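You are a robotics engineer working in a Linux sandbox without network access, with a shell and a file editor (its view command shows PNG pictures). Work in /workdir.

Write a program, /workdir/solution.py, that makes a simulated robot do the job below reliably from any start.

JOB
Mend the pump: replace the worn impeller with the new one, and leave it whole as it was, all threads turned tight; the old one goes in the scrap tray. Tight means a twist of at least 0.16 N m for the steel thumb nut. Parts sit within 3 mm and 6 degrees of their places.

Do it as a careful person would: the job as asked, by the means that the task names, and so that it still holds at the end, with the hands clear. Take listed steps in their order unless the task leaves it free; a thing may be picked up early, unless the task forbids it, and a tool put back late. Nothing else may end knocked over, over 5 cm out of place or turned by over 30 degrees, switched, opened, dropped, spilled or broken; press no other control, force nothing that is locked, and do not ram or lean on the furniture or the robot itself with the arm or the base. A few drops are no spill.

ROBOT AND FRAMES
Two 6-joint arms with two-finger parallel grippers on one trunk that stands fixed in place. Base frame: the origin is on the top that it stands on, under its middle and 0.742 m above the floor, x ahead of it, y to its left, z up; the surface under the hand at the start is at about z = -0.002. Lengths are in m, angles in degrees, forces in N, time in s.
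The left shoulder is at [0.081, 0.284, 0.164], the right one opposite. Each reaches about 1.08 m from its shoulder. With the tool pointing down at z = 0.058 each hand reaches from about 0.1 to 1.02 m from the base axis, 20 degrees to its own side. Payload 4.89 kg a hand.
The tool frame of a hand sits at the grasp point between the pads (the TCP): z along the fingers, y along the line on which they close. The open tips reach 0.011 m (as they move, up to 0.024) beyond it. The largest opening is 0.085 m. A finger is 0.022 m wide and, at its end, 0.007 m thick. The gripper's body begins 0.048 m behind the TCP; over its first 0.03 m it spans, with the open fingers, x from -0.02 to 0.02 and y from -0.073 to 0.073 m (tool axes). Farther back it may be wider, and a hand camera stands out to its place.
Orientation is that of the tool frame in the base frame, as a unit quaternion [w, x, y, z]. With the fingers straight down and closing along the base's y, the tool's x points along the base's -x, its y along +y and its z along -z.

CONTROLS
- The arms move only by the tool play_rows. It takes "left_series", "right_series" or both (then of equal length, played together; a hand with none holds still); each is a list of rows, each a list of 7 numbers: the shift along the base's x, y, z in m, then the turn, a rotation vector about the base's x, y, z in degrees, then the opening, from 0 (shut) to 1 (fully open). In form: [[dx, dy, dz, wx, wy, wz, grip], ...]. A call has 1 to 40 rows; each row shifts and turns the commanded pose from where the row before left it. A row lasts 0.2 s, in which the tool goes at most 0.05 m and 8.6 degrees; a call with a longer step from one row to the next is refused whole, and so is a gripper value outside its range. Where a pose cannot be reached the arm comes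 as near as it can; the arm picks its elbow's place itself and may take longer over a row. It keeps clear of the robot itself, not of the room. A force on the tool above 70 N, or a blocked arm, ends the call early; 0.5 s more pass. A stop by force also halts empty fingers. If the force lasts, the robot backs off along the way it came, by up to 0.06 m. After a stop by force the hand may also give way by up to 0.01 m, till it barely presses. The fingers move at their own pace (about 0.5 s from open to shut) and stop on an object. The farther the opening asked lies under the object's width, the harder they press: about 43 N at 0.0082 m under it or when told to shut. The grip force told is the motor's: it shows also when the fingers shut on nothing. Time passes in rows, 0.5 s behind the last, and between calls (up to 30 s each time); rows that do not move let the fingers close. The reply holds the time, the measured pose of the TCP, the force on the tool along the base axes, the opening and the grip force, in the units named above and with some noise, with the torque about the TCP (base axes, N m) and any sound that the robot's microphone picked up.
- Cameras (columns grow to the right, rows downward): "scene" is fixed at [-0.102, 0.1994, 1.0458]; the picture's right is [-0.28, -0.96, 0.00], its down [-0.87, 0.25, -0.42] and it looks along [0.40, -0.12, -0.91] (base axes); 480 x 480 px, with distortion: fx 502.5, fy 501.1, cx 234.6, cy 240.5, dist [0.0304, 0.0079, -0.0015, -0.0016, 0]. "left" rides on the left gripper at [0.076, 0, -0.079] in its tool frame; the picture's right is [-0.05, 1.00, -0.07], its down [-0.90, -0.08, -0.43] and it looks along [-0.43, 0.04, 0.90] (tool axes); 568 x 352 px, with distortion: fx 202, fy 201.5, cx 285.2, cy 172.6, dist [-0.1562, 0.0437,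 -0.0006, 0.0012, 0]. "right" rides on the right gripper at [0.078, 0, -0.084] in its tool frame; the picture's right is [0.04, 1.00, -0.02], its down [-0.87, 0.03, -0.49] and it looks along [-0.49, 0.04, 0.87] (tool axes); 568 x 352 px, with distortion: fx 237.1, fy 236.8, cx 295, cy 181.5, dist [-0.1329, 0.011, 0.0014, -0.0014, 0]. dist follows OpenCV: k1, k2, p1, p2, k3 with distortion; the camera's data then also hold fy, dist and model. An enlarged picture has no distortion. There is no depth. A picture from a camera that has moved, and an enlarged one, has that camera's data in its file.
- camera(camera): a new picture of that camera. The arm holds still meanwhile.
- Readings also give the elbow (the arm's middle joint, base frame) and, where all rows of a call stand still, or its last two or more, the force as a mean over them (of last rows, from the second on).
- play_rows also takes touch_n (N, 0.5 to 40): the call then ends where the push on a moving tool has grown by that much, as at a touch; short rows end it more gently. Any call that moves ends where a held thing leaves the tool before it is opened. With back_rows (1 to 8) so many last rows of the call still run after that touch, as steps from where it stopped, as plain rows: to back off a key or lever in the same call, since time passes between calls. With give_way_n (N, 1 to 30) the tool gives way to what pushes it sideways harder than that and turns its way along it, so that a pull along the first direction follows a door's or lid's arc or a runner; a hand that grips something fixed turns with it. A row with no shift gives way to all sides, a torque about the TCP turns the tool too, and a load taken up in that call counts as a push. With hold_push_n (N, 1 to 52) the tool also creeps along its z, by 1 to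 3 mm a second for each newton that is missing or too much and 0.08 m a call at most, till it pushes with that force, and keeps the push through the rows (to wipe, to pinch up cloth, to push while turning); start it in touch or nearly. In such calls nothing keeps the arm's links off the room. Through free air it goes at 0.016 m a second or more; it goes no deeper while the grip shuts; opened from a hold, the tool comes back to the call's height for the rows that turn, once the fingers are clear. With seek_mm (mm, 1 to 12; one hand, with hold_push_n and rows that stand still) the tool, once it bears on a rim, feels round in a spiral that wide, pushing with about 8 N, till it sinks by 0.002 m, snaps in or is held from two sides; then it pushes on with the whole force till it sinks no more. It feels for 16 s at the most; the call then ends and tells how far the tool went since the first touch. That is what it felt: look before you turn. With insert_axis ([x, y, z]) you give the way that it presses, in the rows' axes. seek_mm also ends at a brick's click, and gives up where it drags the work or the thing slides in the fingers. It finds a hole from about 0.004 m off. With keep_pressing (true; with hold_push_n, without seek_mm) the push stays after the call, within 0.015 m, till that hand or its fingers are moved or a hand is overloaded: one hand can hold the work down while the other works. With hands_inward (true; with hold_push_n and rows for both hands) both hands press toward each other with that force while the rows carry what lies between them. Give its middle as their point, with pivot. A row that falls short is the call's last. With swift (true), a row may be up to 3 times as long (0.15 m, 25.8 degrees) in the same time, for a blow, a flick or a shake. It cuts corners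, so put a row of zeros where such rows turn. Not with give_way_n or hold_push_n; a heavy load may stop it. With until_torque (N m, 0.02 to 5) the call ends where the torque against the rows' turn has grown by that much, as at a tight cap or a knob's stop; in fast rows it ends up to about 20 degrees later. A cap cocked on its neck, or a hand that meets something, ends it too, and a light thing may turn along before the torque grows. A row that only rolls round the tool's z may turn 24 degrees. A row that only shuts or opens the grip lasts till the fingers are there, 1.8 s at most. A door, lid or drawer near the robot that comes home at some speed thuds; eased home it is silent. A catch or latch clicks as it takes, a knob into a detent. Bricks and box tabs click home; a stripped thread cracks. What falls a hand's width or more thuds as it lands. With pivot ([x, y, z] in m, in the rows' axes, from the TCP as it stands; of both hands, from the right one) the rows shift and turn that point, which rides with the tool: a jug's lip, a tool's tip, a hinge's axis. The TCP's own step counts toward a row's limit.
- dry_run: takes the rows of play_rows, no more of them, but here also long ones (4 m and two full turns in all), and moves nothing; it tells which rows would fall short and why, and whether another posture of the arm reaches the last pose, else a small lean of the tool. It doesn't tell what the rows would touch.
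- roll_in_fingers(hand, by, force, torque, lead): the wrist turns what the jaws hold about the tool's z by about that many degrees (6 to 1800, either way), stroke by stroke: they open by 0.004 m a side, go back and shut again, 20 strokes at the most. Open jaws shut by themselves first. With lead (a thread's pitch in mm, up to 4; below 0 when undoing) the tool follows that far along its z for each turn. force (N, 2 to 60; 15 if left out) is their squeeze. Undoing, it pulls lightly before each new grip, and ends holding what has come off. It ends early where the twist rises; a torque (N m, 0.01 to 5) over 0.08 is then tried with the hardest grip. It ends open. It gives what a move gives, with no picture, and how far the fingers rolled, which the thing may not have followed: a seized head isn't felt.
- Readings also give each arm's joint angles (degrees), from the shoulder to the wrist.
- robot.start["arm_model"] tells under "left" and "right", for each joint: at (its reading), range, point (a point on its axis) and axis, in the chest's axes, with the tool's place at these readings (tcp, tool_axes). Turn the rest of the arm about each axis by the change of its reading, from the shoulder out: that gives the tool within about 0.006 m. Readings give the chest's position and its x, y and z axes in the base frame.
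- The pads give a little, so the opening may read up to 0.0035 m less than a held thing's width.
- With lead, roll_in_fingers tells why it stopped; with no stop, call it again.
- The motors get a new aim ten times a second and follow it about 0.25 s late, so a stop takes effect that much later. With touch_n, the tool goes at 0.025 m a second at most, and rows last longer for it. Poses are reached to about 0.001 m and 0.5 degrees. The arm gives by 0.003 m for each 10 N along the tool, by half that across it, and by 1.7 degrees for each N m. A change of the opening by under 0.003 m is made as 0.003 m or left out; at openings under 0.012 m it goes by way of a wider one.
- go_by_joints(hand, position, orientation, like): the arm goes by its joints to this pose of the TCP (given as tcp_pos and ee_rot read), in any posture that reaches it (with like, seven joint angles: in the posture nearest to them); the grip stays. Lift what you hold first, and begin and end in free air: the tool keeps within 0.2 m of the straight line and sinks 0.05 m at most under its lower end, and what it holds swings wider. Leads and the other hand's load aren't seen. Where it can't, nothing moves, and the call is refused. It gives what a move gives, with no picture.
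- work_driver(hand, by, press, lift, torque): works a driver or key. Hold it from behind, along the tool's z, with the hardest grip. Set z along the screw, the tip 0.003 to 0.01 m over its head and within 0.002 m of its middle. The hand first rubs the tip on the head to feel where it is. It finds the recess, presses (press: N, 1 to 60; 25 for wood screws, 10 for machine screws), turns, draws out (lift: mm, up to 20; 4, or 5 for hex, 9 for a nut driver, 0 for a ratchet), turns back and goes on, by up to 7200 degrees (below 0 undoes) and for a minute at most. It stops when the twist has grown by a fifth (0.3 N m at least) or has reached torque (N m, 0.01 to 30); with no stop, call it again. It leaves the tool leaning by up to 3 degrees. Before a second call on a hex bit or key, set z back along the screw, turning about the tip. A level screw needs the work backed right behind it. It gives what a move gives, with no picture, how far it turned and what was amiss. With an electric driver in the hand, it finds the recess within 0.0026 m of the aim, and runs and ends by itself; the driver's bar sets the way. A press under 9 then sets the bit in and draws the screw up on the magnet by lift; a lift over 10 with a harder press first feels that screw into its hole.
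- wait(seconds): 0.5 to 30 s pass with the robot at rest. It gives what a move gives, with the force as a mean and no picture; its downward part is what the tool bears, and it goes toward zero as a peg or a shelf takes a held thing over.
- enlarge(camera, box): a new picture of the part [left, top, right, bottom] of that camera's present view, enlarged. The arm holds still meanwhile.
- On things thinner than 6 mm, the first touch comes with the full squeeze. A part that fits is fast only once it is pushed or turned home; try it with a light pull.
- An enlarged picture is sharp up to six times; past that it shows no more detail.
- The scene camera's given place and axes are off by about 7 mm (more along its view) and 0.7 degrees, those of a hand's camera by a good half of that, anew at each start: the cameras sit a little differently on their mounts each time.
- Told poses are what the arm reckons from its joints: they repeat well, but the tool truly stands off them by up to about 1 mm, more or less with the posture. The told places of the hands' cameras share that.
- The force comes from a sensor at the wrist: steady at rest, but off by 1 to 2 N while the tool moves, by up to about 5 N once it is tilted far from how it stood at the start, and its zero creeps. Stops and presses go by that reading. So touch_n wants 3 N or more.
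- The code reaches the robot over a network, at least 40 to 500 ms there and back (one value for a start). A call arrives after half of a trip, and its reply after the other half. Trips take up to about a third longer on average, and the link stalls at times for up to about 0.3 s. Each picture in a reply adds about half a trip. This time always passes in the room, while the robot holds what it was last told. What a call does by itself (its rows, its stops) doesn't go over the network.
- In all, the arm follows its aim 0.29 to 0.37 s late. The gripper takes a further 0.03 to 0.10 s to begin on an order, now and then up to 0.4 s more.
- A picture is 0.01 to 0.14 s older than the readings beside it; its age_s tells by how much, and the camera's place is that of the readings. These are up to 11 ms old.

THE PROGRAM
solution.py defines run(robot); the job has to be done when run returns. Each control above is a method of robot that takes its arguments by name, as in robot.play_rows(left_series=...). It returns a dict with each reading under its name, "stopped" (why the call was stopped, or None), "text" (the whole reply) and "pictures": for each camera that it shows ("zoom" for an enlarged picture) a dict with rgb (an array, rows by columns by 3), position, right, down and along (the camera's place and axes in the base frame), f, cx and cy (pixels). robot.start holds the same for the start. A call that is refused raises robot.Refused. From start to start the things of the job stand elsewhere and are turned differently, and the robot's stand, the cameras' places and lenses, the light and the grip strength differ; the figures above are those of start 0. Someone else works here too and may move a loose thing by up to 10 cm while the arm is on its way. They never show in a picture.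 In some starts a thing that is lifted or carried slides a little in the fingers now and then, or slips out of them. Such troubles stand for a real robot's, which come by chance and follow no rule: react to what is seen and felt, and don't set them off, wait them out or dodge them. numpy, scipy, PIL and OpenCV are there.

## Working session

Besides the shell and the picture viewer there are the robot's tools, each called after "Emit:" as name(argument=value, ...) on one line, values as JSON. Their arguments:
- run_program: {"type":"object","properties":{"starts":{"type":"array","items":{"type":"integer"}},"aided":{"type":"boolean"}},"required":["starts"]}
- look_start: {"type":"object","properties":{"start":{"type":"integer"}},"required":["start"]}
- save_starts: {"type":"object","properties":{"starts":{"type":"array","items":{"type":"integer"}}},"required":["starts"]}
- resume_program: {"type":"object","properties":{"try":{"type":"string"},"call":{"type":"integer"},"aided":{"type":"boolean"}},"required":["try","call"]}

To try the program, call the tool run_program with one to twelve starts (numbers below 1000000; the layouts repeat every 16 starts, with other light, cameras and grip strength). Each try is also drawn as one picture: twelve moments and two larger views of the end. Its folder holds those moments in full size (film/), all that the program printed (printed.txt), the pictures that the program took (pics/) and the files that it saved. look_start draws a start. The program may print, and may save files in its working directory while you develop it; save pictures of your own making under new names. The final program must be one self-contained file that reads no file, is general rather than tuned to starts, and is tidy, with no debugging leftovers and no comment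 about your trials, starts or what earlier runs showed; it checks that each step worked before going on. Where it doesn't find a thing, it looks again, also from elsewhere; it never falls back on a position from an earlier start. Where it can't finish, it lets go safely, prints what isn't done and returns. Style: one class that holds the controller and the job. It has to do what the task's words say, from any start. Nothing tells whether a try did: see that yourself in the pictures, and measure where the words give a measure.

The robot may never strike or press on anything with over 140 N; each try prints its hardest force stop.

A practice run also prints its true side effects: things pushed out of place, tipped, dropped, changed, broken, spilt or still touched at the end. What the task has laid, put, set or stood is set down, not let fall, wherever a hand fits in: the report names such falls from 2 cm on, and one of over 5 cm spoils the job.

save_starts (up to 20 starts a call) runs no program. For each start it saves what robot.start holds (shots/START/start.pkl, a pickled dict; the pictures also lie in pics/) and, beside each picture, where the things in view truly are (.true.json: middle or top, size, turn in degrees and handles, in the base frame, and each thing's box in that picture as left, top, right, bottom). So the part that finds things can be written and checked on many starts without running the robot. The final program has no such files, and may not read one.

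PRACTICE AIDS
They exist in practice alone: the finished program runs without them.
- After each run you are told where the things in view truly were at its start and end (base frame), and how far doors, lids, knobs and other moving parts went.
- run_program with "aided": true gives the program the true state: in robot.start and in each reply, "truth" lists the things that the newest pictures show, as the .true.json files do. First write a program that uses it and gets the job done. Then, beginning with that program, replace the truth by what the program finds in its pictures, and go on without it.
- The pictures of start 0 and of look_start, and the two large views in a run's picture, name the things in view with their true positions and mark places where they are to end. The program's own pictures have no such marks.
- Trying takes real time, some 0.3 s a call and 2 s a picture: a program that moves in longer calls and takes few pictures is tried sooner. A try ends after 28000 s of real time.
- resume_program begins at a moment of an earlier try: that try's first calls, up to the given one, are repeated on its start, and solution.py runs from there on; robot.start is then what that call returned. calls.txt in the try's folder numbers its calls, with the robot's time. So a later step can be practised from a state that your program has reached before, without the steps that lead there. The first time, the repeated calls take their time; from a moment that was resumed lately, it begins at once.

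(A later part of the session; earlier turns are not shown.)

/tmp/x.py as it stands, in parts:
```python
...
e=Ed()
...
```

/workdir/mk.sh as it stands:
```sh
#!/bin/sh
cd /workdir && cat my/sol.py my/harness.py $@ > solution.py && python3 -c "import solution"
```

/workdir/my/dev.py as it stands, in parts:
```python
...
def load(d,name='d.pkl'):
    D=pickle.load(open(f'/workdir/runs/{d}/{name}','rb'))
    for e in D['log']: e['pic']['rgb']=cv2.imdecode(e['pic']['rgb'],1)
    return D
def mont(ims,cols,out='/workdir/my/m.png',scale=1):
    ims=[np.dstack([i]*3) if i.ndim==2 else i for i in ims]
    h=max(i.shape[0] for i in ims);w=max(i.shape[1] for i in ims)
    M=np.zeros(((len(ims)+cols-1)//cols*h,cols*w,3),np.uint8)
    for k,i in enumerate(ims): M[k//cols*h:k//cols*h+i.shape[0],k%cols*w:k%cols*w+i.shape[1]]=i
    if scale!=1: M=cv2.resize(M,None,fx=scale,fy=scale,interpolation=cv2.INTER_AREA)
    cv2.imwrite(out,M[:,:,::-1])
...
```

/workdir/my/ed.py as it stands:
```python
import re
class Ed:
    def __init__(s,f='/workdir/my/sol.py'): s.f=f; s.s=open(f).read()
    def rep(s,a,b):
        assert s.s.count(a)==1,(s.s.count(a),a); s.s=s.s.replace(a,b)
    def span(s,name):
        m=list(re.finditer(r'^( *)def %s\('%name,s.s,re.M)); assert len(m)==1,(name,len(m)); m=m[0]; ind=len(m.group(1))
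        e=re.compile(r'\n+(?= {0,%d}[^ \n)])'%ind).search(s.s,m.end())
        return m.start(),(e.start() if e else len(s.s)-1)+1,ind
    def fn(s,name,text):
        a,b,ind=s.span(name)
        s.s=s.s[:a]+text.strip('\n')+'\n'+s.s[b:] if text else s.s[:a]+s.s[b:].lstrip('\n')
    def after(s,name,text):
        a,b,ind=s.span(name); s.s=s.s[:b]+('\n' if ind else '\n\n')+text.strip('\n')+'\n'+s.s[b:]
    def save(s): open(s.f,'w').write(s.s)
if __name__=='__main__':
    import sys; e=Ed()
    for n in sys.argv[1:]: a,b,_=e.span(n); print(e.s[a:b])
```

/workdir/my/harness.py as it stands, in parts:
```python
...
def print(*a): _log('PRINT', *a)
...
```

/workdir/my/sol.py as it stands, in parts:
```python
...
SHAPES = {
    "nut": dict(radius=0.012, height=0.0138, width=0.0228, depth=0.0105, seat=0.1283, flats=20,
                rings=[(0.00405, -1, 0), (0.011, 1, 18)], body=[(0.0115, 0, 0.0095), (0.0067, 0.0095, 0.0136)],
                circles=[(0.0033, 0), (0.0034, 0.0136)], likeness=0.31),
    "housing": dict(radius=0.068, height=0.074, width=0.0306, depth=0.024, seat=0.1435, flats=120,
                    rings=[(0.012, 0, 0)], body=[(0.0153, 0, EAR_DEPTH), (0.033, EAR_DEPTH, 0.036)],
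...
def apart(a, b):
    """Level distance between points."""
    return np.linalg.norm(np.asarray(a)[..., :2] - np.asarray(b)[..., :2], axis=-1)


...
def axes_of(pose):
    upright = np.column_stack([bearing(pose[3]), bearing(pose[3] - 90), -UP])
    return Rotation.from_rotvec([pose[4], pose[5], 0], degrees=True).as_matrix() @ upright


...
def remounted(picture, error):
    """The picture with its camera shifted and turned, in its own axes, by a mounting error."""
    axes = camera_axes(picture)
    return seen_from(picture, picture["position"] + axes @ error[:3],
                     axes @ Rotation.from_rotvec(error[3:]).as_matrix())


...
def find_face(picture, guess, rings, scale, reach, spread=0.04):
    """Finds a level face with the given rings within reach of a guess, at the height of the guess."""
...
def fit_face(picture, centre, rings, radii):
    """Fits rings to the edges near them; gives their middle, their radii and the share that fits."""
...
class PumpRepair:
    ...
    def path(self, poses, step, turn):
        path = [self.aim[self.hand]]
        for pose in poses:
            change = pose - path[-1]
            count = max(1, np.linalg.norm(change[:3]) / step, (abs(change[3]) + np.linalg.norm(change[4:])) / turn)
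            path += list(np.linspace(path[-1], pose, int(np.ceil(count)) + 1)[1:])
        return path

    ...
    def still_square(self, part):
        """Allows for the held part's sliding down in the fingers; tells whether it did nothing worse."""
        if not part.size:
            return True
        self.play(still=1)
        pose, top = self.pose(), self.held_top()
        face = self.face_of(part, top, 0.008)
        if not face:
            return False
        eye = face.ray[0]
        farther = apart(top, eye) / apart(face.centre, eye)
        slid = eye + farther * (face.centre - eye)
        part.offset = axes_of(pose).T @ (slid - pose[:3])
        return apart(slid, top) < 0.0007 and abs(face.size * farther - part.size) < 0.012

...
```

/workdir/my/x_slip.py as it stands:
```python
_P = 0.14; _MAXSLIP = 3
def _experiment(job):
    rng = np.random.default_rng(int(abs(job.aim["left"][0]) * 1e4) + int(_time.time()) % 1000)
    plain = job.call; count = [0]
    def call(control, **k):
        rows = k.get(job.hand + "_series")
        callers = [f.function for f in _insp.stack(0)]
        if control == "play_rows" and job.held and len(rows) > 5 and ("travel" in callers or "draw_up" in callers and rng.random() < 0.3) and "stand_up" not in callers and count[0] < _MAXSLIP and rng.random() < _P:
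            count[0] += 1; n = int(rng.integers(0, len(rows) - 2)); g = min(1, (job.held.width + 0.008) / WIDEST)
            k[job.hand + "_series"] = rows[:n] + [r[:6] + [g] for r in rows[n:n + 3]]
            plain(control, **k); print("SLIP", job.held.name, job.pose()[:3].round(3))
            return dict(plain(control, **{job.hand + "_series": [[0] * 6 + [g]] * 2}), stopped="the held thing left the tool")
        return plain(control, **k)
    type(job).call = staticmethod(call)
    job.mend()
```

```bash
cd /workdir; cat my/dev.py; for r in runs/03[2-8]_*; do awk -v r=$(basename $r) '/> still_square/{k=$0; sub(/.*still_square </,"",k); sub(/ hand.*/,"",k); on=1; f=""} /find_face/{ if(on){f=$0; sub(/.*<face/,"",f); sub(/\[.*/,"",f)} else {p=$0; sub(/.*<face/,"",p); sub(/\[.*/,"",p)} } /< still_square/{ if (k ~ /housing/ || $0 ~ /False/) print r, $1, k, p, "->", f, ($0 ~ /False/ ? "FALSE":""); on=0}' $r/log.txt; done
```

```text
import pickle,cv2,numpy as np,glob
np.set_printoptions(precision=4,suppress=True,linewidth=170)
def load(d,name='d.pkl'):
    D=pickle.load(open(f'/workdir/runs/{d}/{name}','rb'))
    for e in D['log']: e['pic']['rgb']=cv2.imdecode(e['pic']['rgb'],1)
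    return D
def mont(ims,cols,out='/workdir/my/m.png',scale=1):
    ims=[np.dstack([i]*3) if i.ndim==2 else i for i in ims]
    h=max(i.shape[0] for i in ims);w=max(i.shape[1] for i in ims)
    M=np.zeros(((len(ims)+cols-1)//cols*h,cols*w,3),np.uint8)
    for k,i in enumerate(ims): M[k//cols*h:k//cols*h+i.shape[0],k%cols*w:k%cols*w+i.shape[1]]=i
    if scale!=1: M=cv2.resize(M,None,fx=scale,fy=scale,interpolation=cv2.INTER_AREA)
    cv2.imwrite(out,M[:,:,::-1])
S12=[f'012_start{i}' for i in (0,1,2,3,4,6,7,9,12,13,14,15)]
032_start10 664 housing  s0.86 f0.76 z0.9947  ->  s0.83 f0.77 z0.9961  
032_start11 513 housing  s0.91 f0.87 z1.0047  ->  s0.87 f0.88 z0.9969  
032_start12 480 housing  s0.90 f0.90 z1.0112  ->  s0.89 f0.88 z1.0099  
032_start15 539 housing  s0.89 f0.87 z0.9987  ->  s0.86 f0.83 z0.9956  
032_start2 457 housing  s0.91 f0.92 z1.0081  ->  s0.92 f0.94 z1.0041  
032_start3 581 housing  s0.86 f0.80 z0.9913  ->  s0.79 f0.72 z0.9972  
032_start4 587 housing  s0.92 f0.90 z1.0165  ->  s0.87 f0.86 z1.0233  
032_start7 609 housing  s0.89 f0.90 z1.0055  ->  s0.96 f0.69 z1.0662  FALSE
032_start7 636 housing  s0.91 f0.86 z1.0058  ->  s0.79 f0.75 z1.0099  
032_start8 439 housing  s0.91 f0.86 z1.0144  ->  s0.91 f0.87 z1.0130  
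033_start100 316 new impeller  s0.69 f0.79 z1.0192  ->  s0.70 f0.80 z1.0105  FALSE
033_start101 396 housing  s0.92 f0.93 z1.0122  ->  s0.87 f0.89 z1.0157  
033_start102 518 housing  s0.88 f0.84 z1.0056  ->  s0.80 f0.67 z1.0095  
033_start103 440 housing  s0.92 f0.92 z1.0105  ->  s0.91 f0.89 z1.0071  
033_start104 466 housing  s0.93 f0.94 z1.0132  ->  s0.91 f0.92 z1.0170  
033_start105 431 housing  s0.90 f0.86 z1.0145  ->  s0.91 f0.93 z1.0144  
033_start106 413 housing  s0.90 f0.88 z1.0070  ->  s0.92 f0.94 z1.0037  
033_start107 455 housing  s0.88 f0.83 z1.0067  ->  s0.85 f0.79 z1.0065  
033_start108 406 housing  s0.88 f0.86 z1.0065  ->  s0.81 f0.80 z1.0118  
033_start109 565 housing  s0.89 f0.89 z1.0099  ->  s0.89 f0.82 z1.0113  
033_start110 634 housing  s0.92 f0.91 z0.9927  ->  s0.85 f0.87 z0.9962  
033_start111 471 housing  s0.90 f0.85 z1.0127  ->  s0.87 f0.76 z1.0090  
038_start0 576 housing  s0.89 f0.86 z1.0073  ->  s0.86 f0.87 z1.0125  
038_start11 489 housing  s0.90 f0.92 z1.0016  ->  s0.90 f0.96 z1.0022  
038_start13 669 housing  s0.89 f0.88 z1.0128  ->  s0.92 f0.92 z1.0110  
038_start15 638 housing  s0.89 f0.90 z1.0063  ->  s0.88 f0.87 z1.0096  
038_start3 757 housing  s0.82 f0.81 z0.9950  ->  s0.77 f0.52 z1.0497  FALSE
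038_start3 836 housing  s0.89 f0.88 z0.9936  ->  s0.79 f0.69 z1.0068  FALSE
038_start3 915 housing  s0.80 f0.79 z0.9984  ->  s0.78 f0.53 z1.0469  FALSE
038_start3 943 housing  s0.88 f0.81 z0.9946  ->  s0.78 f0.77 z0.9977  
038_start4 828 housing  s0.90 f0.87 z1.0168  ->  s0.87 f0.88 z1.0224  
038_start8 460 housing  s0.90 f0.91 z1.0203  ->  s0.90 f0.91 z1.0127  
038_start9 530 housing  s0.84 f0.88 z1.0165  ->  s0.84 f0.88 z1.0186  
```

```bash
cd /workdir; cat > /tmp/a.py <<'E'
import sys; sys.path.insert(0,'/workdir/my')
from dev import *
L={e['n']:e for e in load('038_start3')['log']}
ims=[]
for n in (752,757,836,915):
    im=L[n]['pic']['rgb']; ims.append(cv2.resize(im[170:290,220:340],None,fx=2.4,fy=2.4,interpolation=cv2.INTER_CUBIC))
mont(ims,4,scale=1)
E
python3 /tmp/a.py
```

```text
(no output)
```

View /workdir/my/m.png

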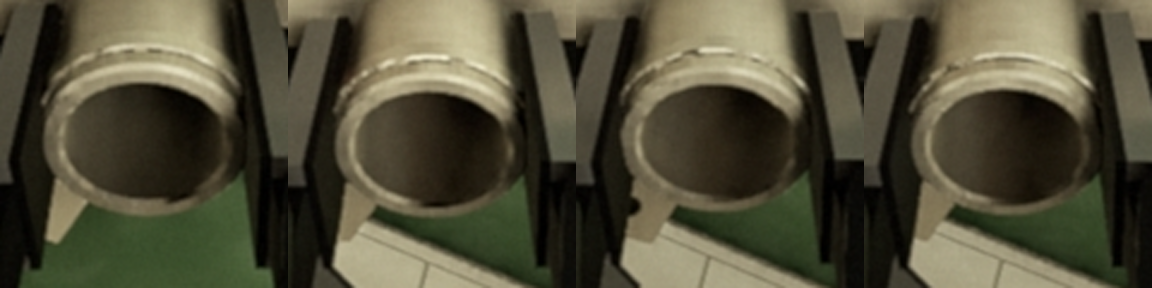

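```bash
cd /workdir; cat > /tmp/a.py <<'E'
import sys,os; sys.path.insert(0,'/workdir/my')
from dev import *
import sol
from sol import *
for run in sorted(glob.glob('/workdir/runs/03[238]_*')):
    run=os.path.basename(run)
    try: L=load(run)['log']
    except Exception as e: continue
    lines=open(f'/workdir/runs/{run}/log.txt').read().split('\n')
    last=None
    for e in L:
        if 'now_holding' in e['tag']: last=e
        if 'still_square' in e['tag']:
            l=[x for x in lines if '> still_square' in x and int(x[:4])<=e['n']][-1]
            kind=[k for k in SHAPES if k in l.split('<')[1]][0]
            l0=[x for x in lines if x[:4].strip()==str(last['n']) and 'find_face' in x][0]
            c0=np.array([float(v) for v in l0.split('[')[1].split(']')[0].split()])
            rings=SHAPES[kind]['rings']; radii=e['scale']*np.array([r[0] for r in rings])
            f0=find_face(remounted(last['pic'],last['err']),c0,rings,e['scale'],0.005)
            off=axes_of(last['pose']).T@(f0.centre-last['pose'][:3]); top=e['pose'][:3]+axes_of(e['pose'])@off
            pic=remounted(e['pic'],e['err'])
            f1=find_face(pic,top,rings,e['scale'],0.008)
            f2=find_face(pic,top,rings,e['scale']*f0.size,0.008,0)
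            c,r,fit=fit_face(pic,top,rings,radii*f0.size)
            row=(apart(f1.centre,top)*1e3,f1.size/f0.size-1,f1.fit,apart(f2.centre,top)*1e3,f2.size-1,f2.fit,apart(c,top)*1e3,r.sum()/radii.sum()/f0.size-1,fit)
            if row[0]>0.25 or abs(row[1])>0.008 or row[6]>0.25: print(run[4:],e['n'],kind,'%.2f %.3f %.2f | %.2f %.3f %.2f | %.2f %.3f %.2f'%row)
E
python3 /tmp/a.py
```

```text
start10 519 impeller 0.64 0.001 0.84 | 0.64 0.001 0.84 | 0.64 0.001 0.84
start10 664 housing 0.36 0.001 0.80 | 0.36 0.001 0.81 | 0.36 0.001 0.80
start10 708 nut 0.29 -0.005 0.91 | 0.29 -0.005 0.91 | 0.29 -0.005 0.91
start10 767 nut 0.39 0.002 0.93 | 0.38 0.002 0.93 | 0.39 0.002 0.93
start10 827 nut 0.32 -0.002 0.91 | 0.32 -0.003 0.91 | 0.32 -0.002 0.91
start11 513 housing 0.42 -0.007 0.91 | 0.42 -0.007 0.91 | 0.42 -0.007 0.91
start11 614 nut 0.28 -0.000 0.95 | 0.28 -0.000 0.95 | 0.28 -0.001 0.95
start11 671 nut 0.31 -0.003 0.96 | 0.31 -0.003 0.96 | 0.31 -0.003 0.96
start12 265 impeller 0.32 0.003 0.87 | 0.32 0.003 0.87 | 0.32 0.003 0.87
start12 588 nut 0.40 0.000 0.96 | 0.40 0.000 0.96 | 0.40 0.000 0.96
start12 639 nut 0.59 0.004 0.96 | 0.60 0.005 0.96 | 0.60 0.005 0.96
start15 404 impeller 0.41 -0.005 0.81 | 0.41 -0.004 0.81 | 0.41 -0.004 0.82
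start15 749 nut 0.41 0.001 0.89 | 0.41 0.001 0.89 | 0.41 0.001 0.90
start2 457 housing 0.42 -0.003 0.97 | 0.41 -0.003 0.97 | 0.41 -0.003 0.97
start2 503 nut 1.01 0.008 0.94 | 1.01 0.008 0.94 | 1.01 0.008 0.93
start2 577 nut 2.30 0.032 0.94 | 2.30 0.032 0.94 | 1.45 -0.015 0.31
start2 638 nut 0.42 -0.001 0.98 | 0.42 -0.000 0.98 | 0.42 -0.001 0.98
start3 353 impeller 0.43 -0.000 0.83 | 0.43 -0.000 0.83 | 0.42 -0.000 0.83
start3 581 housing 0.37 0.006 0.72 | 0.36 0.006 0.74 | 0.36 0.005 0.75
start3 751 nut 0.26 -0.001 0.92 | 0.26 -0.001 0.92 | 0.27 -0.001 0.92
start3 805 nut 0.26 0.000 0.93 | 0.26 0.000 0.93 | 0.26 0.000 0.93
start4 690 nut 0.28 -0.003 0.95 | 0.28 -0.003 0.94 | 0.28 -0.003 0.94
start4 744 nut 0.34 -0.001 0.93 | 0.34 -0.001 0.93 | 0.34 -0.001 0.93
start7 401 impeller 0.44 -0.002 0.82 | 0.44 -0.002 0.82 | 0.44 -0.002 0.82
start7 609 housing 0.82 0.060 0.71 | 0.83 0.061 0.71 | 0.82 0.060 0.70
start7 636 housing 0.40 0.005 0.79 | 0.39 0.004 0.78 | 0.40 0.004 0.79
start7 680 nut 0.33 -0.005 0.95 | 0.33 -0.004 0.95 | 0.33 -0.005 0.95
start7 736 nut 0.51 0.004 0.93 | 0.51 0.004 0.92 | 0.51 0.004 0.93
start8 439 housing 0.27 -0.001 0.91 | 0.27 -0.001 0.90 | 0.28 -0.001 0.90
start8 544 nut 0.28 0.002 0.96 | 0.28 0.002 0.96 | 0.28 0.002 0.96
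start100 316 impeller 1.05 -0.008 0.84 | 1.05 -0.008 0.84 | 1.05 -0.008 0.81
start101 396 housing 0.25 0.002 0.90 | 0.25 0.002 0.90 | 0.25 0.002 0.90
start101 449 nut 0.26 -0.002 0.95 | 0.26 -0.002 0.95 | 0.26 -0.002 0.95
start102 293 impeller 0.50 0.002 0.86 | 0.50 0.002 0.85 | 0.51 0.002 0.85
start102 572 nut 0.49 -0.001 0.96 | 0.48 -0.001 0.96 | 0.49 -0.002 0.96
start102 617 nut 0.29 -0.001 0.85 | 0.29 -0.001 0.85 | 0.29 -0.001 0.85
start102 670 nut 0.30 0.001 0.91 | 0.30 0.001 0.92 | 0.30 0.001 0.91
start103 298 impeller 0.25 0.000 0.90 | 0.25 0.000 0.90 | 0.25 0.001 0.90
start103 485 nut 0.72 -0.004 0.96 | 0.72 -0.004 0.96 | 0.72 -0.004 0.96
start103 534 nut 0.61 0.000 0.98 | 0.61 0.000 0.98 | 0.61 0.000 0.98
start104 315 impeller 0.53 -0.006 0.85 | 0.53 -0.006 0.85 | 0.53 -0.006 0.85
start104 466 housing 0.38 0.003 0.97 | 0.38 0.003 0.97 | 0.38 0.003 0.97
start104 519 nut 0.43 0.002 0.99 | 0.43 0.002 0.99 | 0.43 0.002 0.99
start104 569 nut 0.34 -0.001 0.97 | 0.34 -0.001 0.97 | 0.34 -0.001 0.96
start104 621 nut 0.32 0.004 0.98 | 0.32 0.004 0.98 | 0.32 0.004 0.98
start105 431 housing 0.30 -0.000 0.96 | 0.29 -0.000 0.96 | 0.30 -0.000 0.96
start105 485 nut 0.35 -0.001 0.96 | 0.35 -0.001 0.96 | 0.35 -0.001 0.96
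start106 276 impeller 0.34 0.001 0.89 | 0.34 0.001 0.89 | 0.34 0.000 0.89
start106 413 housing 0.73 -0.004 0.96 | 0.72 -0.004 0.96 | 0.72 -0.004 0.96
start106 455 nut 0.46 -0.002 0.96 | 0.46 -0.002 0.96 | 0.47 -0.002 0.96
start107 314 impeller 0.31 0.003 0.86 | 0.31 0.003 0.86 | 0.32 0.003 0.86
start107 505 nut 0.28 0.003 0.91 | 0.29 0.003 0.91 | 0.29 0.003 0.91
start108 269 impeller 0.38 0.014 0.83 | 0.38 0.014 0.83 | 0.38 0.014 0.83
start108 406 housing 0.32 0.005 0.84 | 0.33 0.005 0.85 | 0.33 0.005 0.84
start108 451 nut 0.27 0.000 0.94 | 0.27 0.000 0.94 | 0.27 0.000 0.94
start108 503 nut 0.33 0.003 0.93 | 0.33 0.003 0.93 | 0.33 0.003 0.93
start108 554 nut 0.55 -0.002 0.98 | 0.55 -0.002 0.98 | 0.55 -0.002 0.98
start109 609 nut 0.42 -0.003 0.91 | 0.42 -0.003 0.90 | 0.42 -0.003 0.90
start110 482 impeller 0.44 -0.006 0.85 | 0.44 -0.007 0.85 | 0.44 -0.007 0.84
start110 634 housing 0.40 0.004 0.90 | 0.40 0.004 0.90 | 0.40 0.004 0.89
start110 681 nut 0.38 -0.002 0.93 | 0.38 -0.002 0.94 | 0.38 -0.002 0.94
start110 731 nut 0.70 0.000 0.89 | 0.69 0.000 0.89 | 0.70 0.000 0.89
start110 779 nut 1.11 0.008 0.86 | 1.10 0.008 0.86 | 1.10 0.007 0.86
start111 341 impeller 0.58 0.001 0.81 | 0.58 0.001 0.81 | 0.58 0.001 0.82
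start111 471 housing 0.32 -0.004 0.80 | 0.32 -0.003 0.79 | 0.32 -0.003 0.79
start111 526 nut 0.27 0.004 0.96 | 0.27 0.004 0.96 | 0.27 0.004 0.96
start111 574 nut 0.29 0.005 0.94 | 0.29 0.005 0.94 | 0.29 0.005 0.94
start0 576 housing 0.42 0.006 0.87 | 0.44 0.006 0.86 | 0.43 0.006 0.87
start0 623 nut 0.27 -0.001 0.97 | 0.27 -0.002 0.97 | 0.27 -0.002 0.97
start11 349 impeller 0.50 0.003 0.84 | 0.50 0.003 0.84 | 0.50 0.002 0.84
start13 307 impeller 0.55 -0.002 0.89 | 0.55 -0.002 0.88 | 0.56 -0.002 0.89
start13 669 housing 0.44 -0.002 0.91 | 0.44 -0.002 0.92 | 0.44 -0.002 0.93
start13 761 nut 0.27 -0.002 0.96 | 0.27 -0.002 0.96 | 0.27 -0.002 0.96
start13 860 nut 0.35 0.002 0.94 | 0.35 0.002 0.94 | 0.35 0.002 0.94
start15 497 impeller 0.40 -0.001 0.84 | 0.40 -0.001 0.84 | 0.40 -0.001 0.84
start15 638 housing 0.39 0.003 0.87 | 0.39 0.003 0.87 | 0.39 0.003 0.87
start15 744 nut 0.26 -0.002 0.90 | 0.26 -0.002 0.90 | 0.26 -0.002 0.90
start15 840 nut 0.28 0.005 0.91 | 0.29 0.005 0.91 | 0.28 0.005 0.91
start3 623 impeller 0.32 0.004 0.84 | 0.32 0.004 0.84 | 0.32 0.004 0.84
start3 757 housing 1.34 0.055 0.53 | 1.29 0.052 0.53 | 0.49 0.004 0.75
start3 836 housing 0.93 0.015 0.68 | 0.95 0.013 0.68 | 0.95 0.014 0.69
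start3 915 housing 1.05 0.048 0.53 | 0.26 -0.006 0.74 | 0.23 -0.007 0.78
start3 943 housing 0.27 0.003 0.78 | 0.30 0.002 0.75 | 0.29 0.003 0.75
start3 1155 nut 0.72 0.001 0.92 | 0.72 0.001 0.92 | 0.72 0.001 0.92
start4 695 impeller 0.29 -0.004 0.83 | 0.29 -0.004 0.83 | 0.28 -0.004 0.83
start4 828 housing 0.47 0.006 0.88 | 0.47 0.006 0.88 | 0.47 0.006 0.88
start8 460 housing 0.63 -0.007 0.91 | 0.64 -0.007 0.91 | 0.63 -0.007 0.91
start8 515 nut 0.30 0.000 0.94 | 0.30 0.000 0.94 | 0.30 0.000 0.94
start8 572 nut 0.47 0.000 0.97 | 0.47 0.000 0.97 | 0.47 0.000 0.97
start9 530 housing 0.28 0.002 0.88 | 0.28 0.002 0.88 | 0.27 0.002 0.87
start9 730 nut 1.46 -0.029 0.95 | 1.46 -0.029 0.95 | 1.45 -0.030 0.94
start9 786 nut 0.50 -0.005 0.93 | 0.50 -0.005 0.93 | 0.49 -0.005 0.93
```

```bash
cd /workdir/my; cp sol.py sol_v9.py; cat > /tmp/x.py <<'E'
from ed import *
e=Ed()
e.rep('''        if not face:
            return False
        eye = face.ray[0]
''','''        if not face:
            return False
        if face.fit < 0.75 and apart(face.centre, top) < 0.0015:
            return True
        eye = face.ray[0]
''')
e.save()
E
PYTHONPATH=. python3 /tmp/x.py; cd ..; python3 -m pyflakes my/sol.py 2>&1 | head; awk 'length>120{print FILENAME": "FNR": "length}' my/sol.py; ./mk.sh my/x_slip.py
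```

```text
python3.13: No module named pyflakes
my/sol.py: 869: 122
my/sol.py: 878: 124
my/sol.py: 1323: 122
my/sol.py: 1334: 122
my/sol.py: 1416: 122
my/sol.py: 1615: 124
```

Emit:
run_program(starts=[0,1,2,3,4,6,8,9,11,13,14,15], aided=true)

```text
start 0: the program ran to its end; ended at 1777 s after 781 calls; force stops 0; side effects: none; picture: runs/039_start0/film.png
truly, at the start (base frame, m): new impeller middle [0.278, 0.082, 0.005], turned -20.0 degrees; pump housing middle [0.188, 0.055, 0.1], turned -93.0 degrees; steel thumb nut middle [0.24, 0.053, 0.115], turned 50.0 degrees; steel thumb nut middle [0.163, 0.102, 0.114], turned -93.0 degrees; steel thumb nut middle [0.159, 0.011, 0.115], turned -76.0 degrees; worn impeller middle [0.187, 0.055, 0.077], turned -93.0 degrees; scrap top [0.105, -0.167, 0.002], turned -174.0 degrees; leaflet middle [0.48, 0.113, 0.122], turned -86.0 degrees
truly, at the end (base frame, m): new impeller middle [0.187, 0.055, 0.077], turned -34.0 degrees; pump housing middle [0.188, 0.055, 0.1], turned -93.0 degrees; steel thumb nut middle [0.24, 0.053, 0.114], turned -56.0 degrees; steel thumb nut middle [0.163, 0.102, 0.114], turned -15.0 degrees; steel thumb nut middle [0.159, 0.011, 0.114], turned -104.0 degrees; worn impeller middle [0.106, -0.169, 0.009], turned -55.0 degrees; scrap top [0.105, -0.167, 0.002], turned -174.0 degrees
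152 314.4 SLIP first thumb nut [0.202 0.158 0.115]
308 771.3 SLIP third thumb nut [0.293 0.007 0.114]
400 921.8 new impeller cannot be gripped squarely
723 1588.7 third thumb nut cannot be gripped squarely
779 1771.5 The pump is mended.

start 1: the program ran to its end; ended at 1679 s after 666 calls; force stops 0; side effects: none; picture: runs/039_start1/film.png
truly, at the start (base frame, m): new impeller middle [0.348, 0.12, 0.004], turned 42.0 degrees; pump housing middle [0.189, 0.136, 0.1], turned -93.0 degrees; shaft cap middle [0.188, 0.136, 0.092], turned -93.0 degrees; steel thumb nut middle [0.242, 0.132, 0.114], turned -93.0 degrees; steel thumb nut middle [0.164, 0.184, 0.114], turned -93.0 degrees; steel thumb nut middle [0.159, 0.091, 0.114], turned -93.0 degrees; worn impeller middle [0.188, 0.136, 0.077], turned -93.0 degrees; scrap top [0.055, -0.148, 0.001], turned -54.0 degrees; leaflet middle [0.525, 0.164, 0.139], turned -96.0 degrees
truly, at the end (base frame, m): new impeller middle [0.188, 0.136, 0.077], turned -34.0 degrees; pump housing middle [0.189, 0.136, 0.1], turned -93.0 degrees; shaft cap middle [0.188, 0.136, 0.092], turned -94.0 degrees; steel thumb nut middle [0.242, 0.132, 0.114], turned -92.0 degrees; steel thumb nut middle [0.164, 0.184, 0.114], turned -88.0 degrees; steel thumb nut middle [0.159, 0.091, 0.114], turned -91.0 degrees; worn impeller middle [0.054, -0.148, 0.008], turned -114.0 degrees; scrap top [0.055, -0.148, 0.001], turned -54.0 degrees
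268 790.7 SLIP new impeller [0.294 0.124 0.164]
664 1673.5 The pump is mended.

start 2: the program ran to its end; ended at 2405 s after 1260 calls; force stops 0; side effects: none; picture: runs/039_start2/film.png
truly, at the start (base frame, m): new impeller middle [0.306, -0.07, 0.007], turned 92.0 degrees; pump housing middle [0.202, 0.042, 0.1], turned -94.0 degrees; shaft cap middle [0.202, 0.042, 0.092], turned -94.0 degrees; steel thumb nut middle [0.253, 0.038, 0.115], turned 126.0 degrees; steel thumb nut middle [0.179, 0.089, 0.114], turned -94.0 degrees; steel thumb nut middle [0.172, -0.001, 0.114], turned 114.0 degrees; worn impeller middle [0.202, 0.042, 0.078], turned -94.0 degrees; scrap top [0.138, -0.171, 0.004], turned -97.0 degrees; leaflet middle [0.498, -0.001, 0.141], turned -92.0 degrees
truly, at the end (base frame, m): new impeller middle [0.202, 0.042, 0.078], turned 86.0 degrees; pump housing middle [0.202, 0.042, 0.1], turned -94.0 degrees; shaft cap middle [0.202, 0.042, 0.092], turned -96.0 degrees; steel thumb nut middle [0.253, 0.038, 0.114], turned -149.0 degrees; steel thumb nut middle [0.179, 0.089, 0.114], turned -121.0 degrees; steel thumb nut middle [0.172, -0.001, 0.114], turned -60.0 degrees; worn impeller middle [0.138, -0.171, 0.011], turned -70.0 degrees; scrap top [0.138, -0.171, 0.004], turned -97.0 degrees
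1011 1719.5 housing has slid in fingers
1140 2007.8 SLIP second thumb nut [ 0.129 -0.054 0.115]
1258 2400.3 The pump is mended.

start 3: the program ran to its end; ended at 2835 s after 1478 calls; force stops 0; side effects: none; picture: runs/039_start3/film.png
truly, at the start (base frame, m): new impeller middle [0.022, 0.128, 0.001], turned -16.0 degrees; pump housing middle [0.176, 0.151, 0.099], turned -87.0 degrees; steel thumb nut middle [0.23, 0.154, 0.114], turned 35.0 degrees; steel thumb nut middle [0.145, 0.197, 0.114], turned 16.0 degrees; steel thumb nut middle [0.151, 0.102, 0.114], turned -87.0 degrees; scrap top [0.169, -0.069, -0.003], turned 19.0 degrees; leaflet middle [0.496, 0.168, 0.132], turned -91.0 degrees
truly, at the end (base frame, m): pump housing middle [0.175, 0.151, 0.099], turned -87.0 degrees; steel thumb nut middle [0.23, 0.154, 0.114], turned -11.0 degrees; steel thumb nut middle [0.145, 0.197, 0.114], turned 78.0 degrees; steel thumb nut middle [0.151, 0.102, 0.114], turned -97.0 degrees; worn impeller middle [0.172, -0.069, 0.005], turned -40.0 degrees; scrap top [0.169, -0.069, -0.003], turned 19.0 degrees
159 346.2 second thumb nut's stud is out of reach
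372 874.1 new impeller cannot be gripped squarely
466 1004.9 fingers did not close on shaft cap
545 1112.9 SLIP shaft cap [0.272 0.172 0.143]
815 1648.0 second thumb nut's stud is out of reach
835 1677.6 arm does not get where it has to (out of reach)
1476 2829.6 The pump is mended.

start 4: the program ran to its end; ended at 2446 s after 750 calls; force stops 0; side effects: none; picture: runs/039_start4/film.png
truly, at the start (base frame, m): new impeller middle [0.219, -0.209, 0.004], turned -141.0 degrees; pump housing middle [0.174, -0.08, 0.112], turned -94.0 degrees; steel thumb nut middle [0.233, -0.084, 0.13], turned -92.0 degrees; steel thumb nut middle [0.147, -0.025, 0.129], turned -179.0 degrees; steel thumb nut middle [0.14, -0.129, 0.128], turned -94.0 degrees; scrap top [0.012, -0.21, 0.0], turned -94.0 degrees; leaflet middle [0.433, -0.144, 0.121], turned -92.0 degrees
truly, at the end (base frame, m): new impeller middle [0.173, -0.08, 0.086], turned -154.0 degrees; pump housing middle [0.174, -0.08, 0.112], turned -94.0 degrees; steel thumb nut middle [0.233, -0.084, 0.128], turned 65.0 degrees; steel thumb nut middle [0.147, -0.025, 0.128], turned -157.0 degrees; steel thumb nut middle [0.14, -0.129, 0.128], turned 142.0 degrees; worn impeller middle [0.012, -0.211, 0.008], turned -65.0 degrees; scrap top [0.012, -0.21, 0.0], turned -94.0 degrees
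172 569.5 SLIP second thumb nut [ 0.169 -0.137 0.188]
220 868.7 second thumb nut does not come off
248 1143.8 second thumb nut does not come off
748 2441.3 The pump is mended.

start 6: the program ran to its end; ended at 2853 s after 1329 calls; force stops 0; side effects: none; picture: runs/039_start6/film.png
truly, at the start (base frame, m): new impeller middle [0.129, 0.04, 0.004], turned -167.0 degrees; pump housing middle [0.201, 0.099, 0.097], turned -95.0 degrees; steel thumb nut middle [0.253, 0.094, 0.112], turned 179.0 degrees; steel thumb nut middle [0.179, 0.147, 0.111], turned -95.0 degrees; steel thumb nut middle [0.171, 0.056, 0.112], turned 108.0 degrees; scrap top [0.105, -0.118, 0.0], turned -1.0 degrees; leaflet middle [0.53, 0.129, 0.137], turned -105.0 degrees
truly, at the end (base frame, m): pump housing middle [0.202, 0.099, 0.097], turned -95.0 degrees; steel thumb nut middle [0.4, 0.091, 0.007], turned 18.0 degrees; steel thumb nut middle [0.179, 0.147, 0.111], turned -117.0 degrees; steel thumb nut middle [0.171, 0.056, 0.111], turned -114.0 degrees; worn impeller middle [0.105, -0.116, 0.008], turned -60.0 degrees; scrap top [0.105, -0.118, 0.0], turned -1.0 degrees
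 new impeller
1188 2525.5 third thumb nut is out of reach
1202 2558.2 third thumb nut is out of reach
1216 2590.7 third thumb nut is out of reach
1230 2623.2 third thumb nut is out of reach
1244 2655.9 third thumb nut is out of reach
1258 2688.4 third thumb nut is out of reach
1272 2721.2 third thumb nut is out of reach
1286 2754.3 third thumb nut is out of reach
1300 2786.5 third thumb nut is out of reach
1314 2818.9 third thumb nut is out of reach
1328 2851.0 third thumb nut is out of reach
1328 2851.0 Stopped, as the third thumb nut is out of reach. Not done: tightening the third thumb nut.

start 8: the program ran to its end; ended at 1800 s after 601 calls; force stops 0; side effects: none; picture: runs/039_start8/film.png
truly, at the start (base frame, m): new impeller middle [0.308, 0.072, 0.008], turned -43.0 degrees; pump housing middle [0.186, 0.051, 0.108], turned -90.0 degrees; shaft cap middle [0.185, 0.051, 0.1], turned -90.0 degrees; steel thumb nut middle [0.241, 0.051, 0.123], turned -90.0 degrees; steel thumb nut middle [0.158, 0.1, 0.123], turned -90.0 degrees; steel thumb nut middle [0.157, 0.003, 0.123], turned -90.0 degrees; worn impeller middle [0.185, 0.051, 0.084], turned -90.0 degrees; scrap top [0.141, -0.153, 0.004], turned 177.0 degrees; leaflet middle [0.502, 0.03, 0.129], turned -101.0 degrees
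truly, at the end (base frame, m): new impeller middle [0.185, 0.051, 0.084], turned -150.0 degrees; pump housing middle [0.186, 0.051, 0.108], turned -91.0 degrees; shaft cap middle [0.185, 0.051, 0.1], turned -91.0 degrees; steel thumb nut middle [0.241, 0.051, 0.123], turned -92.0 degrees; steel thumb nut middle [0.158, 0.1, 0.123], turned -149.0 degrees; steel thumb nut middle [0.157, 0.003, 0.123], turned -118.0 degrees; worn impeller middle [0.14, -0.153, 0.012], turned -65.0 degrees; scrap top [0.141, -0.153, 0.004], turned 177.0 degrees
599 1793.9 The pump is mended.

start 9: the program ran to its end; ended at 2813 s after 1336 calls; force stops 0; side effects: none; picture: runs/039_start9/film.png
truly, at the start (base frame, m): pump housing middle [0.182, 0.03, 0.105], turned -87.0 degrees; steel thumb nut middle [0.149, 0.079, 0.121], turned -86.0 degrees; steel thumb nut middle [0.155, -0.022, 0.121], turned 69.0 degrees; scrap top [0.228, -0.176, -0.004], turned -125.0 degrees; leaflet middle [0.473, -0.03, 0.132], turned -86.0 degrees
truly, at the end (base frame, m): pump housing middle [0.181, 0.03, 0.105], turned -87.0 degrees; steel thumb nut middle [0.239, 0.034, 0.12], turned -91.0 degrees; steel thumb nut middle [0.149, 0.079, 0.12], turned 21.0 degrees; steel thumb nut middle [0.155, -0.022, 0.12], turned -132.0 degrees; worn impeller middle [0.227, -0.177, 0.005], turned -95.0 degrees; scrap top [0.228, -0.176, -0.004], turned -125.0 degrees
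144 297.3 SLIP first thumb nut [0.247 0.036 0.174]
802 1617.1 SLIP new impeller [ 0.31 -0.297 0.061]
1184 2461.1 SLIP third thumb nut [ 0.154 -0.022 0.167]
1281 2589.9 third thumb nut cannot be gripped squarely
1334 2808.2 The pump is mended.

start 11: the program ran to its end; ended at 2187 s after 1071 calls; force stops 0; side effects: none; picture: runs/039_start11/film.png
truly, at the start (base frame, m): new impeller middle [0.281, -0.077, 0.003], turned 47.0 degrees; pump housing middle [0.166, 0.029, 0.1], turned -85.0 degrees; steel thumb nut middle [0.22, 0.034, 0.115], turned -85.0 degrees; steel thumb nut middle [0.135, 0.074, 0.115], turned 54.0 degrees; steel thumb nut middle [0.143, -0.02, 0.115], turned -85.0 degrees; worn impeller middle [0.166, 0.029, 0.077], turned -85.0 degrees; scrap top [0.031, -0.231, -0.001], turned -97.0 degrees; leaflet middle [0.486, -0.018, 0.13], turned -96.0 degrees
truly, at the end (base frame, m): new impeller middle [0.166, 0.029, 0.077], turned 35.0 degrees; pump housing middle [0.167, 0.029, 0.1], turned -85.0 degrees; steel thumb nut middle [0.22, 0.034, 0.115], turned 18.0 degrees; steel thumb nut middle [0.135, 0.074, 0.115], turned 7.0 degrees; steel thumb nut middle [0.143, -0.02, 0.115], turned 6.0 degrees; worn impeller middle [0.033, -0.231, 0.007], turned -64.0 degrees; scrap top [0.031, -0.231, -0.001], turned -97.0 degrees
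205 688.1 SLIP housing [ 0.195 -0.165 0.105]
247 750.0 SLIP shaft cap [0.212 0.062 0.167]
472 1023.0 SLIP new impeller [0.166 0.03 0.156]
738 1384.0 fingers did not close on shaft cap
820 1508.4 shaft cap cannot be gripped squarely
1069 2182.1 The pump is mended.

start 13: the program ran to its end; ended at 1706 s after 571 calls; force stops 0; side effects: none; picture: runs/039_start13/film.png
truly, at the start (base frame, m): new impeller middle [0.224, -0.044, 0.001], turned 139.0 degrees; pump housing middle [0.161, 0.084, 0.098], turned -95.0 degrees; steel thumb nut middle [0.214, 0.08, 0.113], turned -157.0 degrees; steel thumb nut middle [0.137, 0.134, 0.114], turned 36.0 degrees; steel thumb nut middle [0.129, 0.04, 0.113], turned 23.0 degrees; scrap top [0.149, -0.159, -0.003], turned -38.0 degrees; leaflet middle [0.409, -0.047, 0.136], turned -103.0 degrees; scrap tray middle [0.149, -0.159, 0.008], turned -38.0 degrees
truly, at the end (base frame, m): new impeller middle [0.16, 0.084, 0.075], turned 146.0 degrees; pump housing middle [0.16, 0.084, 0.098], turned -95.0 degrees; steel thumb nut middle [0.214, 0.08, 0.112], turned 27.0 degrees; steel thumb nut middle [0.137, 0.134, 0.112], turned -118.0 degrees; steel thumb nut middle [0.129, 0.04, 0.112], turned 34.0 degrees; worn impeller middle [0.15, -0.162, 0.005], turned -100.0 degrees; scrap top [0.149, -0.159, -0.003], turned -38.0 degrees
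569 1700.1 The pump is mended.

start 14: the program ran to its end; ended at 2190 s after 768 calls; force stops 0; side effects: none; picture: runs/039_start14/film.png
truly, at the start (base frame, m): new impeller middle [0.312, 0.061, -0.001], turned -102.0 degrees; pump housing middle [0.21, 0.136, 0.097], turned -96.0 degrees; steel thumb nut middle [0.264, 0.13, 0.112], turned 74.0 degrees; steel thumb nut middle [0.187, 0.186, 0.111], turned -96.0 degrees; steel thumb nut middle [0.177, 0.092, 0.112], turned 25.0 degrees; scrap top [0.304, -0.176, -0.005], turned -88.0 degrees; leaflet middle [0.483, 0.173, 0.118], turned -96.0 degrees; scrap tray middle [0.304, -0.176, 0.006], turned -88.0 degrees
truly, at the end (base frame, m): new impeller middle [0.209, 0.136, 0.073], turned -157.0 degrees; pump housing middle [0.21, 0.136, 0.097], turned -96.0 degrees; steel thumb nut middle [0.264, 0.13, 0.111], turned -123.0 degrees; steel thumb nut middle [0.187, 0.186, 0.111], turned -76.0 degrees; steel thumb nut middle [0.177, 0.092, 0.111], turned -121.0 degrees; worn impeller middle [0.306, -0.176, 0.003], turned -61.0 degrees; scrap top [0.304, -0.176, -0.005], turned -88.0 degrees
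174 591.6 SLIP second thumb nut [0.179 0.025 0.118]
527 1505.0 second thumb nut cannot be gripped squarely
600 1755.7 SLIP third thumb nut [0.292 0.143 0.163]
766 2183.4 The pump is mended.

start 15: the program ran to its end; ended at 1928 s after 1128 calls; force stops 0; side effects: none; picture: runs/039_start15/film.png
truly, at the start (base frame, m): new impeller middle [0.129, 0.187, 0.005], turned -61.0 degrees; pump housing middle [0.196, 0.061, 0.1], turned -89.0 degrees; steel thumb nut middle [0.249, 0.062, 0.114], turned -89.0 degrees; steel thumb nut middle [0.168, 0.106, 0.114], turned -89.0 degrees; steel thumb nut middle [0.17, 0.014, 0.115], turned -103.0 degrees; worn impeller middle [0.195, 0.061, 0.077], turned -89.0 degrees; scrap top [0.269, -0.113, 0.001], turned -23.0 degrees; leaflet middle [0.502, 0.182, 0.131], turned -83.0 degrees
truly, at the end (base frame, m): new impeller middle [0.195, 0.061, 0.077], turned -89.0 degrees; pump housing middle [0.196, 0.06, 0.1], turned -89.0 degrees; steel thumb nut middle [0.249, 0.062, 0.114], turned -3.0 degrees; steel thumb nut middle [0.168, 0.106, 0.114], turned -62.0 degrees; steel thumb nut middle [0.17, 0.014, 0.114], turned -66.0 degrees; worn impeller middle [0.271, -0.114, 0.009], turned -85.0 degrees; scrap top [0.269, -0.113, 0.001], turned -23.0 degrees
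255 688.8 SLIP shaft cap [0.307 0.032 0.134]
531 1019.4 arm does not get where it has to (out of reach)
738 1082.5 new impeller cannot be gripped squarely
1060 1723.7 SLIP third thumb nut [ 0.156 -0.045 0.158]
1126 1922.8 The pump is mended.
```

```bash
cd /workdir; grep -n "PRINT" runs/039_start6/log.txt | cut -c1-150 | head -20; ./hl 039_start6 1090 1203 170 | head -70
```

```text
212: 171  541.9     PRINT SLIP second thumb nut [ 0.202 -0.009  0.105]
217: 172  543.1  PRINT second thumb nut slipped out of fingers
500: 549 1298.6     PRINT SLIP third thumb nut [0.289 0.092 0.164]
505: 550 1299.8  PRINT third thumb nut slipped out of fingers
644: 681 1495.9    PRINT SLIP worn impeller [ 0.121 -0.081  0.069]
648: 682 1497.1  PRINT worn impeller slipped out of fingers
765: 783 1656.1  PRINT new impeller cannot be gripped squarely
795: 799 1676.4  PRINT fingers did not close on new impeller
1260:1174 2494.1  PRINT third thumb nut slipped out of fingers
1289:1188 2525.5  PRINT third thumb nut is out of reach
1316:1202 2558.2  PRINT third thumb nut is out of reach
1343:1216 2590.7  PRINT third thumb nut is out of reach
1370:1230 2623.2  PRINT third thumb nut is out of reach
1397:1244 2655.9  PRINT third thumb nut is out of reach
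1424:1258 2688.4  PRINT third thumb nut is out of reach
1451:1272 2721.2  PRINT third thumb nut is out of reach
1478:1286 2754.3  PRINT third thumb nut is out of reach
1505:1300 2786.5  PRINT third thumb nut is out of reach
1532:1314 2818.9  PRINT third thumb nut is out of reach
1559:1328 2851.0  PRINT third thumb nut is out of reach
1092 < slip_over <first nut hand [0.226 0.239 0.009] y-42.5>
1092 > tighten <first nut pump [0.178 0.146 0.123] y-42.5>
1093 . roll 0 {'by': 1800, 'force': 20, 'torque': 0.24, 'lead': 0.8} [0.179 0.146 0.133 95.267] F [-0.2, -0.3, 0.9] Tz 0.0 o 0.032 g 0.0 ['fingers rolled: 1190.0', 'strok
1096 . roll 0 {'by': 1800, 'force': 20, 'torque': 0.24, 'lead': 0.8} [0.179 0.146 0.131 207.655] F [-0.3, 0.0, 1.2] Tz 0.0 o 0.033 g 0.0 ['fingers rolled: 1108.0', 'strok
1097 < tighten <first nut pump [0.178 0.146 0.123] y-42.5>
1097 > on_seat <first nut pump [0.178 0.146 0.123] y-42.5>
1101 TRUE nut (0.179, 0.147, 0.111) -117.0 0
1104 < sight True <first nut pump [0.179 0.146 0.118] y-42.5>
1104 < on_seat True <first nut pump [0.179 0.146 0.118] y-42.5>
1104 > check_seat <first nut pump [0.179 0.146 0.118] y-42.5>, True
1104 < check_seat <first nut pump [0.179 0.146 0.118] y-42.5>
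1104 < fit_nut <first nut pump [0.179 0.146 0.118] y-42.5>
1104 > fit_nut <second nut bench [0.255 -0.044 0.01 ] y150.0>
1112 < sight True <second nut bench [0.255 -0.044 0.009] y150.0>
1112 > pick_up <second nut bench [0.255 -0.044 0.009] y150.0>, 385.000
1116 . play 11 {'touch_n': 5} [0.254 -0.044 0.024 379.923 ] F [-0.6, -0.6, 1.1] Tz 0.02 o 0.033 g 0.1 
1122 TRUE nut (0.255, -0.044, 0.003) 23.0 0
1124 < pick_up True <second nut hand [0.255 -0.044 0.009] y150.0>
1124 > slip_over <second nut hand [0.255 -0.044 0.009] y150.0>, 0.129, (385.000), 6
1126 > still_square <second nut hand [0.255 -0.044 0.009] y150.0>
1128 TRUE nut (0.171, 0.057, 0.137) 28.0 1
1128 < still_square True <second nut hand [0.255 -0.044 0.009] y150.0>
1135 . play 26 {'touch_n': 5} [0.170 0.056 0.137 384.958] F [0.0, -0.6, 0.9] Tz 0.03 o 0.021 g 44.9 ['stopped in row 15: touch']
1143 < slip_over <second nut hand [0.255 -0.044 0.009] y150.0>
1143 > tighten <second nut pump [0.170 0.056 0.123] y150.0>
1144 . roll 0 {'by': 1800, 'force': 20, 'torque': 0.24, 'lead': 0.8} [0.171 0.056 0.133 94.620] F [-0.1, -0.3, 0.7] Tz 0.03 o 0.032 g 0.2 ['fingers rolled: 1190.0', 'stro
1147 . roll 0 {'by': 1800, 'force': 20, 'torque': 0.24, 'lead': 0.8} [0.170 0.056 0.128 235.437 ] F [0.0, 0.1, 0.3] Tz 0.02 o 0.032 g 0.1 ['fingers rolled: 1092.0', 'stro
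1148 < tighten <second nut pump [0.170 0.056 0.123] y150.0>
1148 > on_seat <second nut pump [0.170 0.056 0.123] y150.0>
1152 TRUE nut (0.171, 0.056, 0.111) -114.0 0
1155 TRUE nut (0.396, 0.103, 0.003) -46.0 0
1155 < sight True <second nut pump [0.170 0.056 0.118 ] y150.0>
1155 < on_seat True <second nut pump [0.170 0.056 0.118 ] y150.0>
1155 > check_seat <second nut pump [0.170 0.056 0.118 ] y150.0>, True
1155 < check_seat <second nut pump [0.170 0.056 0.118 ] y150.0>
1155 < fit_nut <second nut pump [0.170 0.056 0.118 ] y150.0>
1155 > fit_nut <third nut bench [0.395 0.103 0.009] y-5.1>
1163 < sight True <third nut bench [0.395 0.103 0.01 ] y-5.1>
1163 > pick_up <third nut bench [0.395 0.103 0.01 ] y-5.1>, 385.000
1167 . play 11 {'touch_n': 5} [0.394 0.102 0.024 164.598] F [-0.5, -0.4, 0.6] Tz 0.02 o 0.032 g 0.0 
1173 TRUE nut (0.396, 0.103, 0.003) -53.0 0
1174 . play 4 [0.394 0.102 0.065 164.598] F [-0.2, -0.5, -0.1] Tz 0.0 o 0.0 g 35.9 ['stopped in row 4: the held thing left the tool']
1174 PRINT third nut slipped out of fingers
1174 > fit_nut <third nut lost [0.394 0.102 0.065] y-5.1>
1175 > ex [0.394 0.102 -0.004], 0.025, 0.008 1179 TRUE nut (0.4, 0.091, 0.007) 18.0 90
1179 TRUE nut (0.179, 0.147, 0.111) -117.0 0
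=> (0.452, [0.399 0.090 0.006 ], [0.29 -0.95 -0.04])
1186 > stand_up <third nut lost [0.401 0.084 0.005] y-5.1>, [0.399 0.090 0.006 ], [0.293 -0.954 -0.043 ]
1186 > cannot_get_at <third nut lost [0.401 0.084 0.005] y-5.1>
1186 > change_hand 
1188 !! cannot_get_at LookupError('the third nut is out of reach')
1188 !! stand_up LookupError('the third nut is out of reach')
1188 PRINT third nut is out of reach
1188 > fit_nut <third nut lost [0.401 0.084 0.005] y-5.1>
1189 > ex [0.401 0.084 -0.005 ], 0.025, 0.008 => (0.502, [0.399 0.090 0.006], [0.31 -0.95 0.03])
1200 > stand_up <third nut lost [0.401 0.084 0.006] y-5.1>, [0.399 0.090 0.006], [0.310 -0.95 0.030]
1200 > cannot_get_at <third nut lost [0.401 0.084 0.006] y-5.1>
1200 > change_hand 
1202 !! cannot_get_at LookupError('the third nut is out of reach')
1202 !! stand_up LookupError('the third nut is out of reach')
1202 PRINT third nut is out of reach
1202 > fit_nut <third nut lost [0.401 0.084 0.006] y-5.1>
1203 > ex [0.401 0.084 -0.004], 0.025, 0.008 
```

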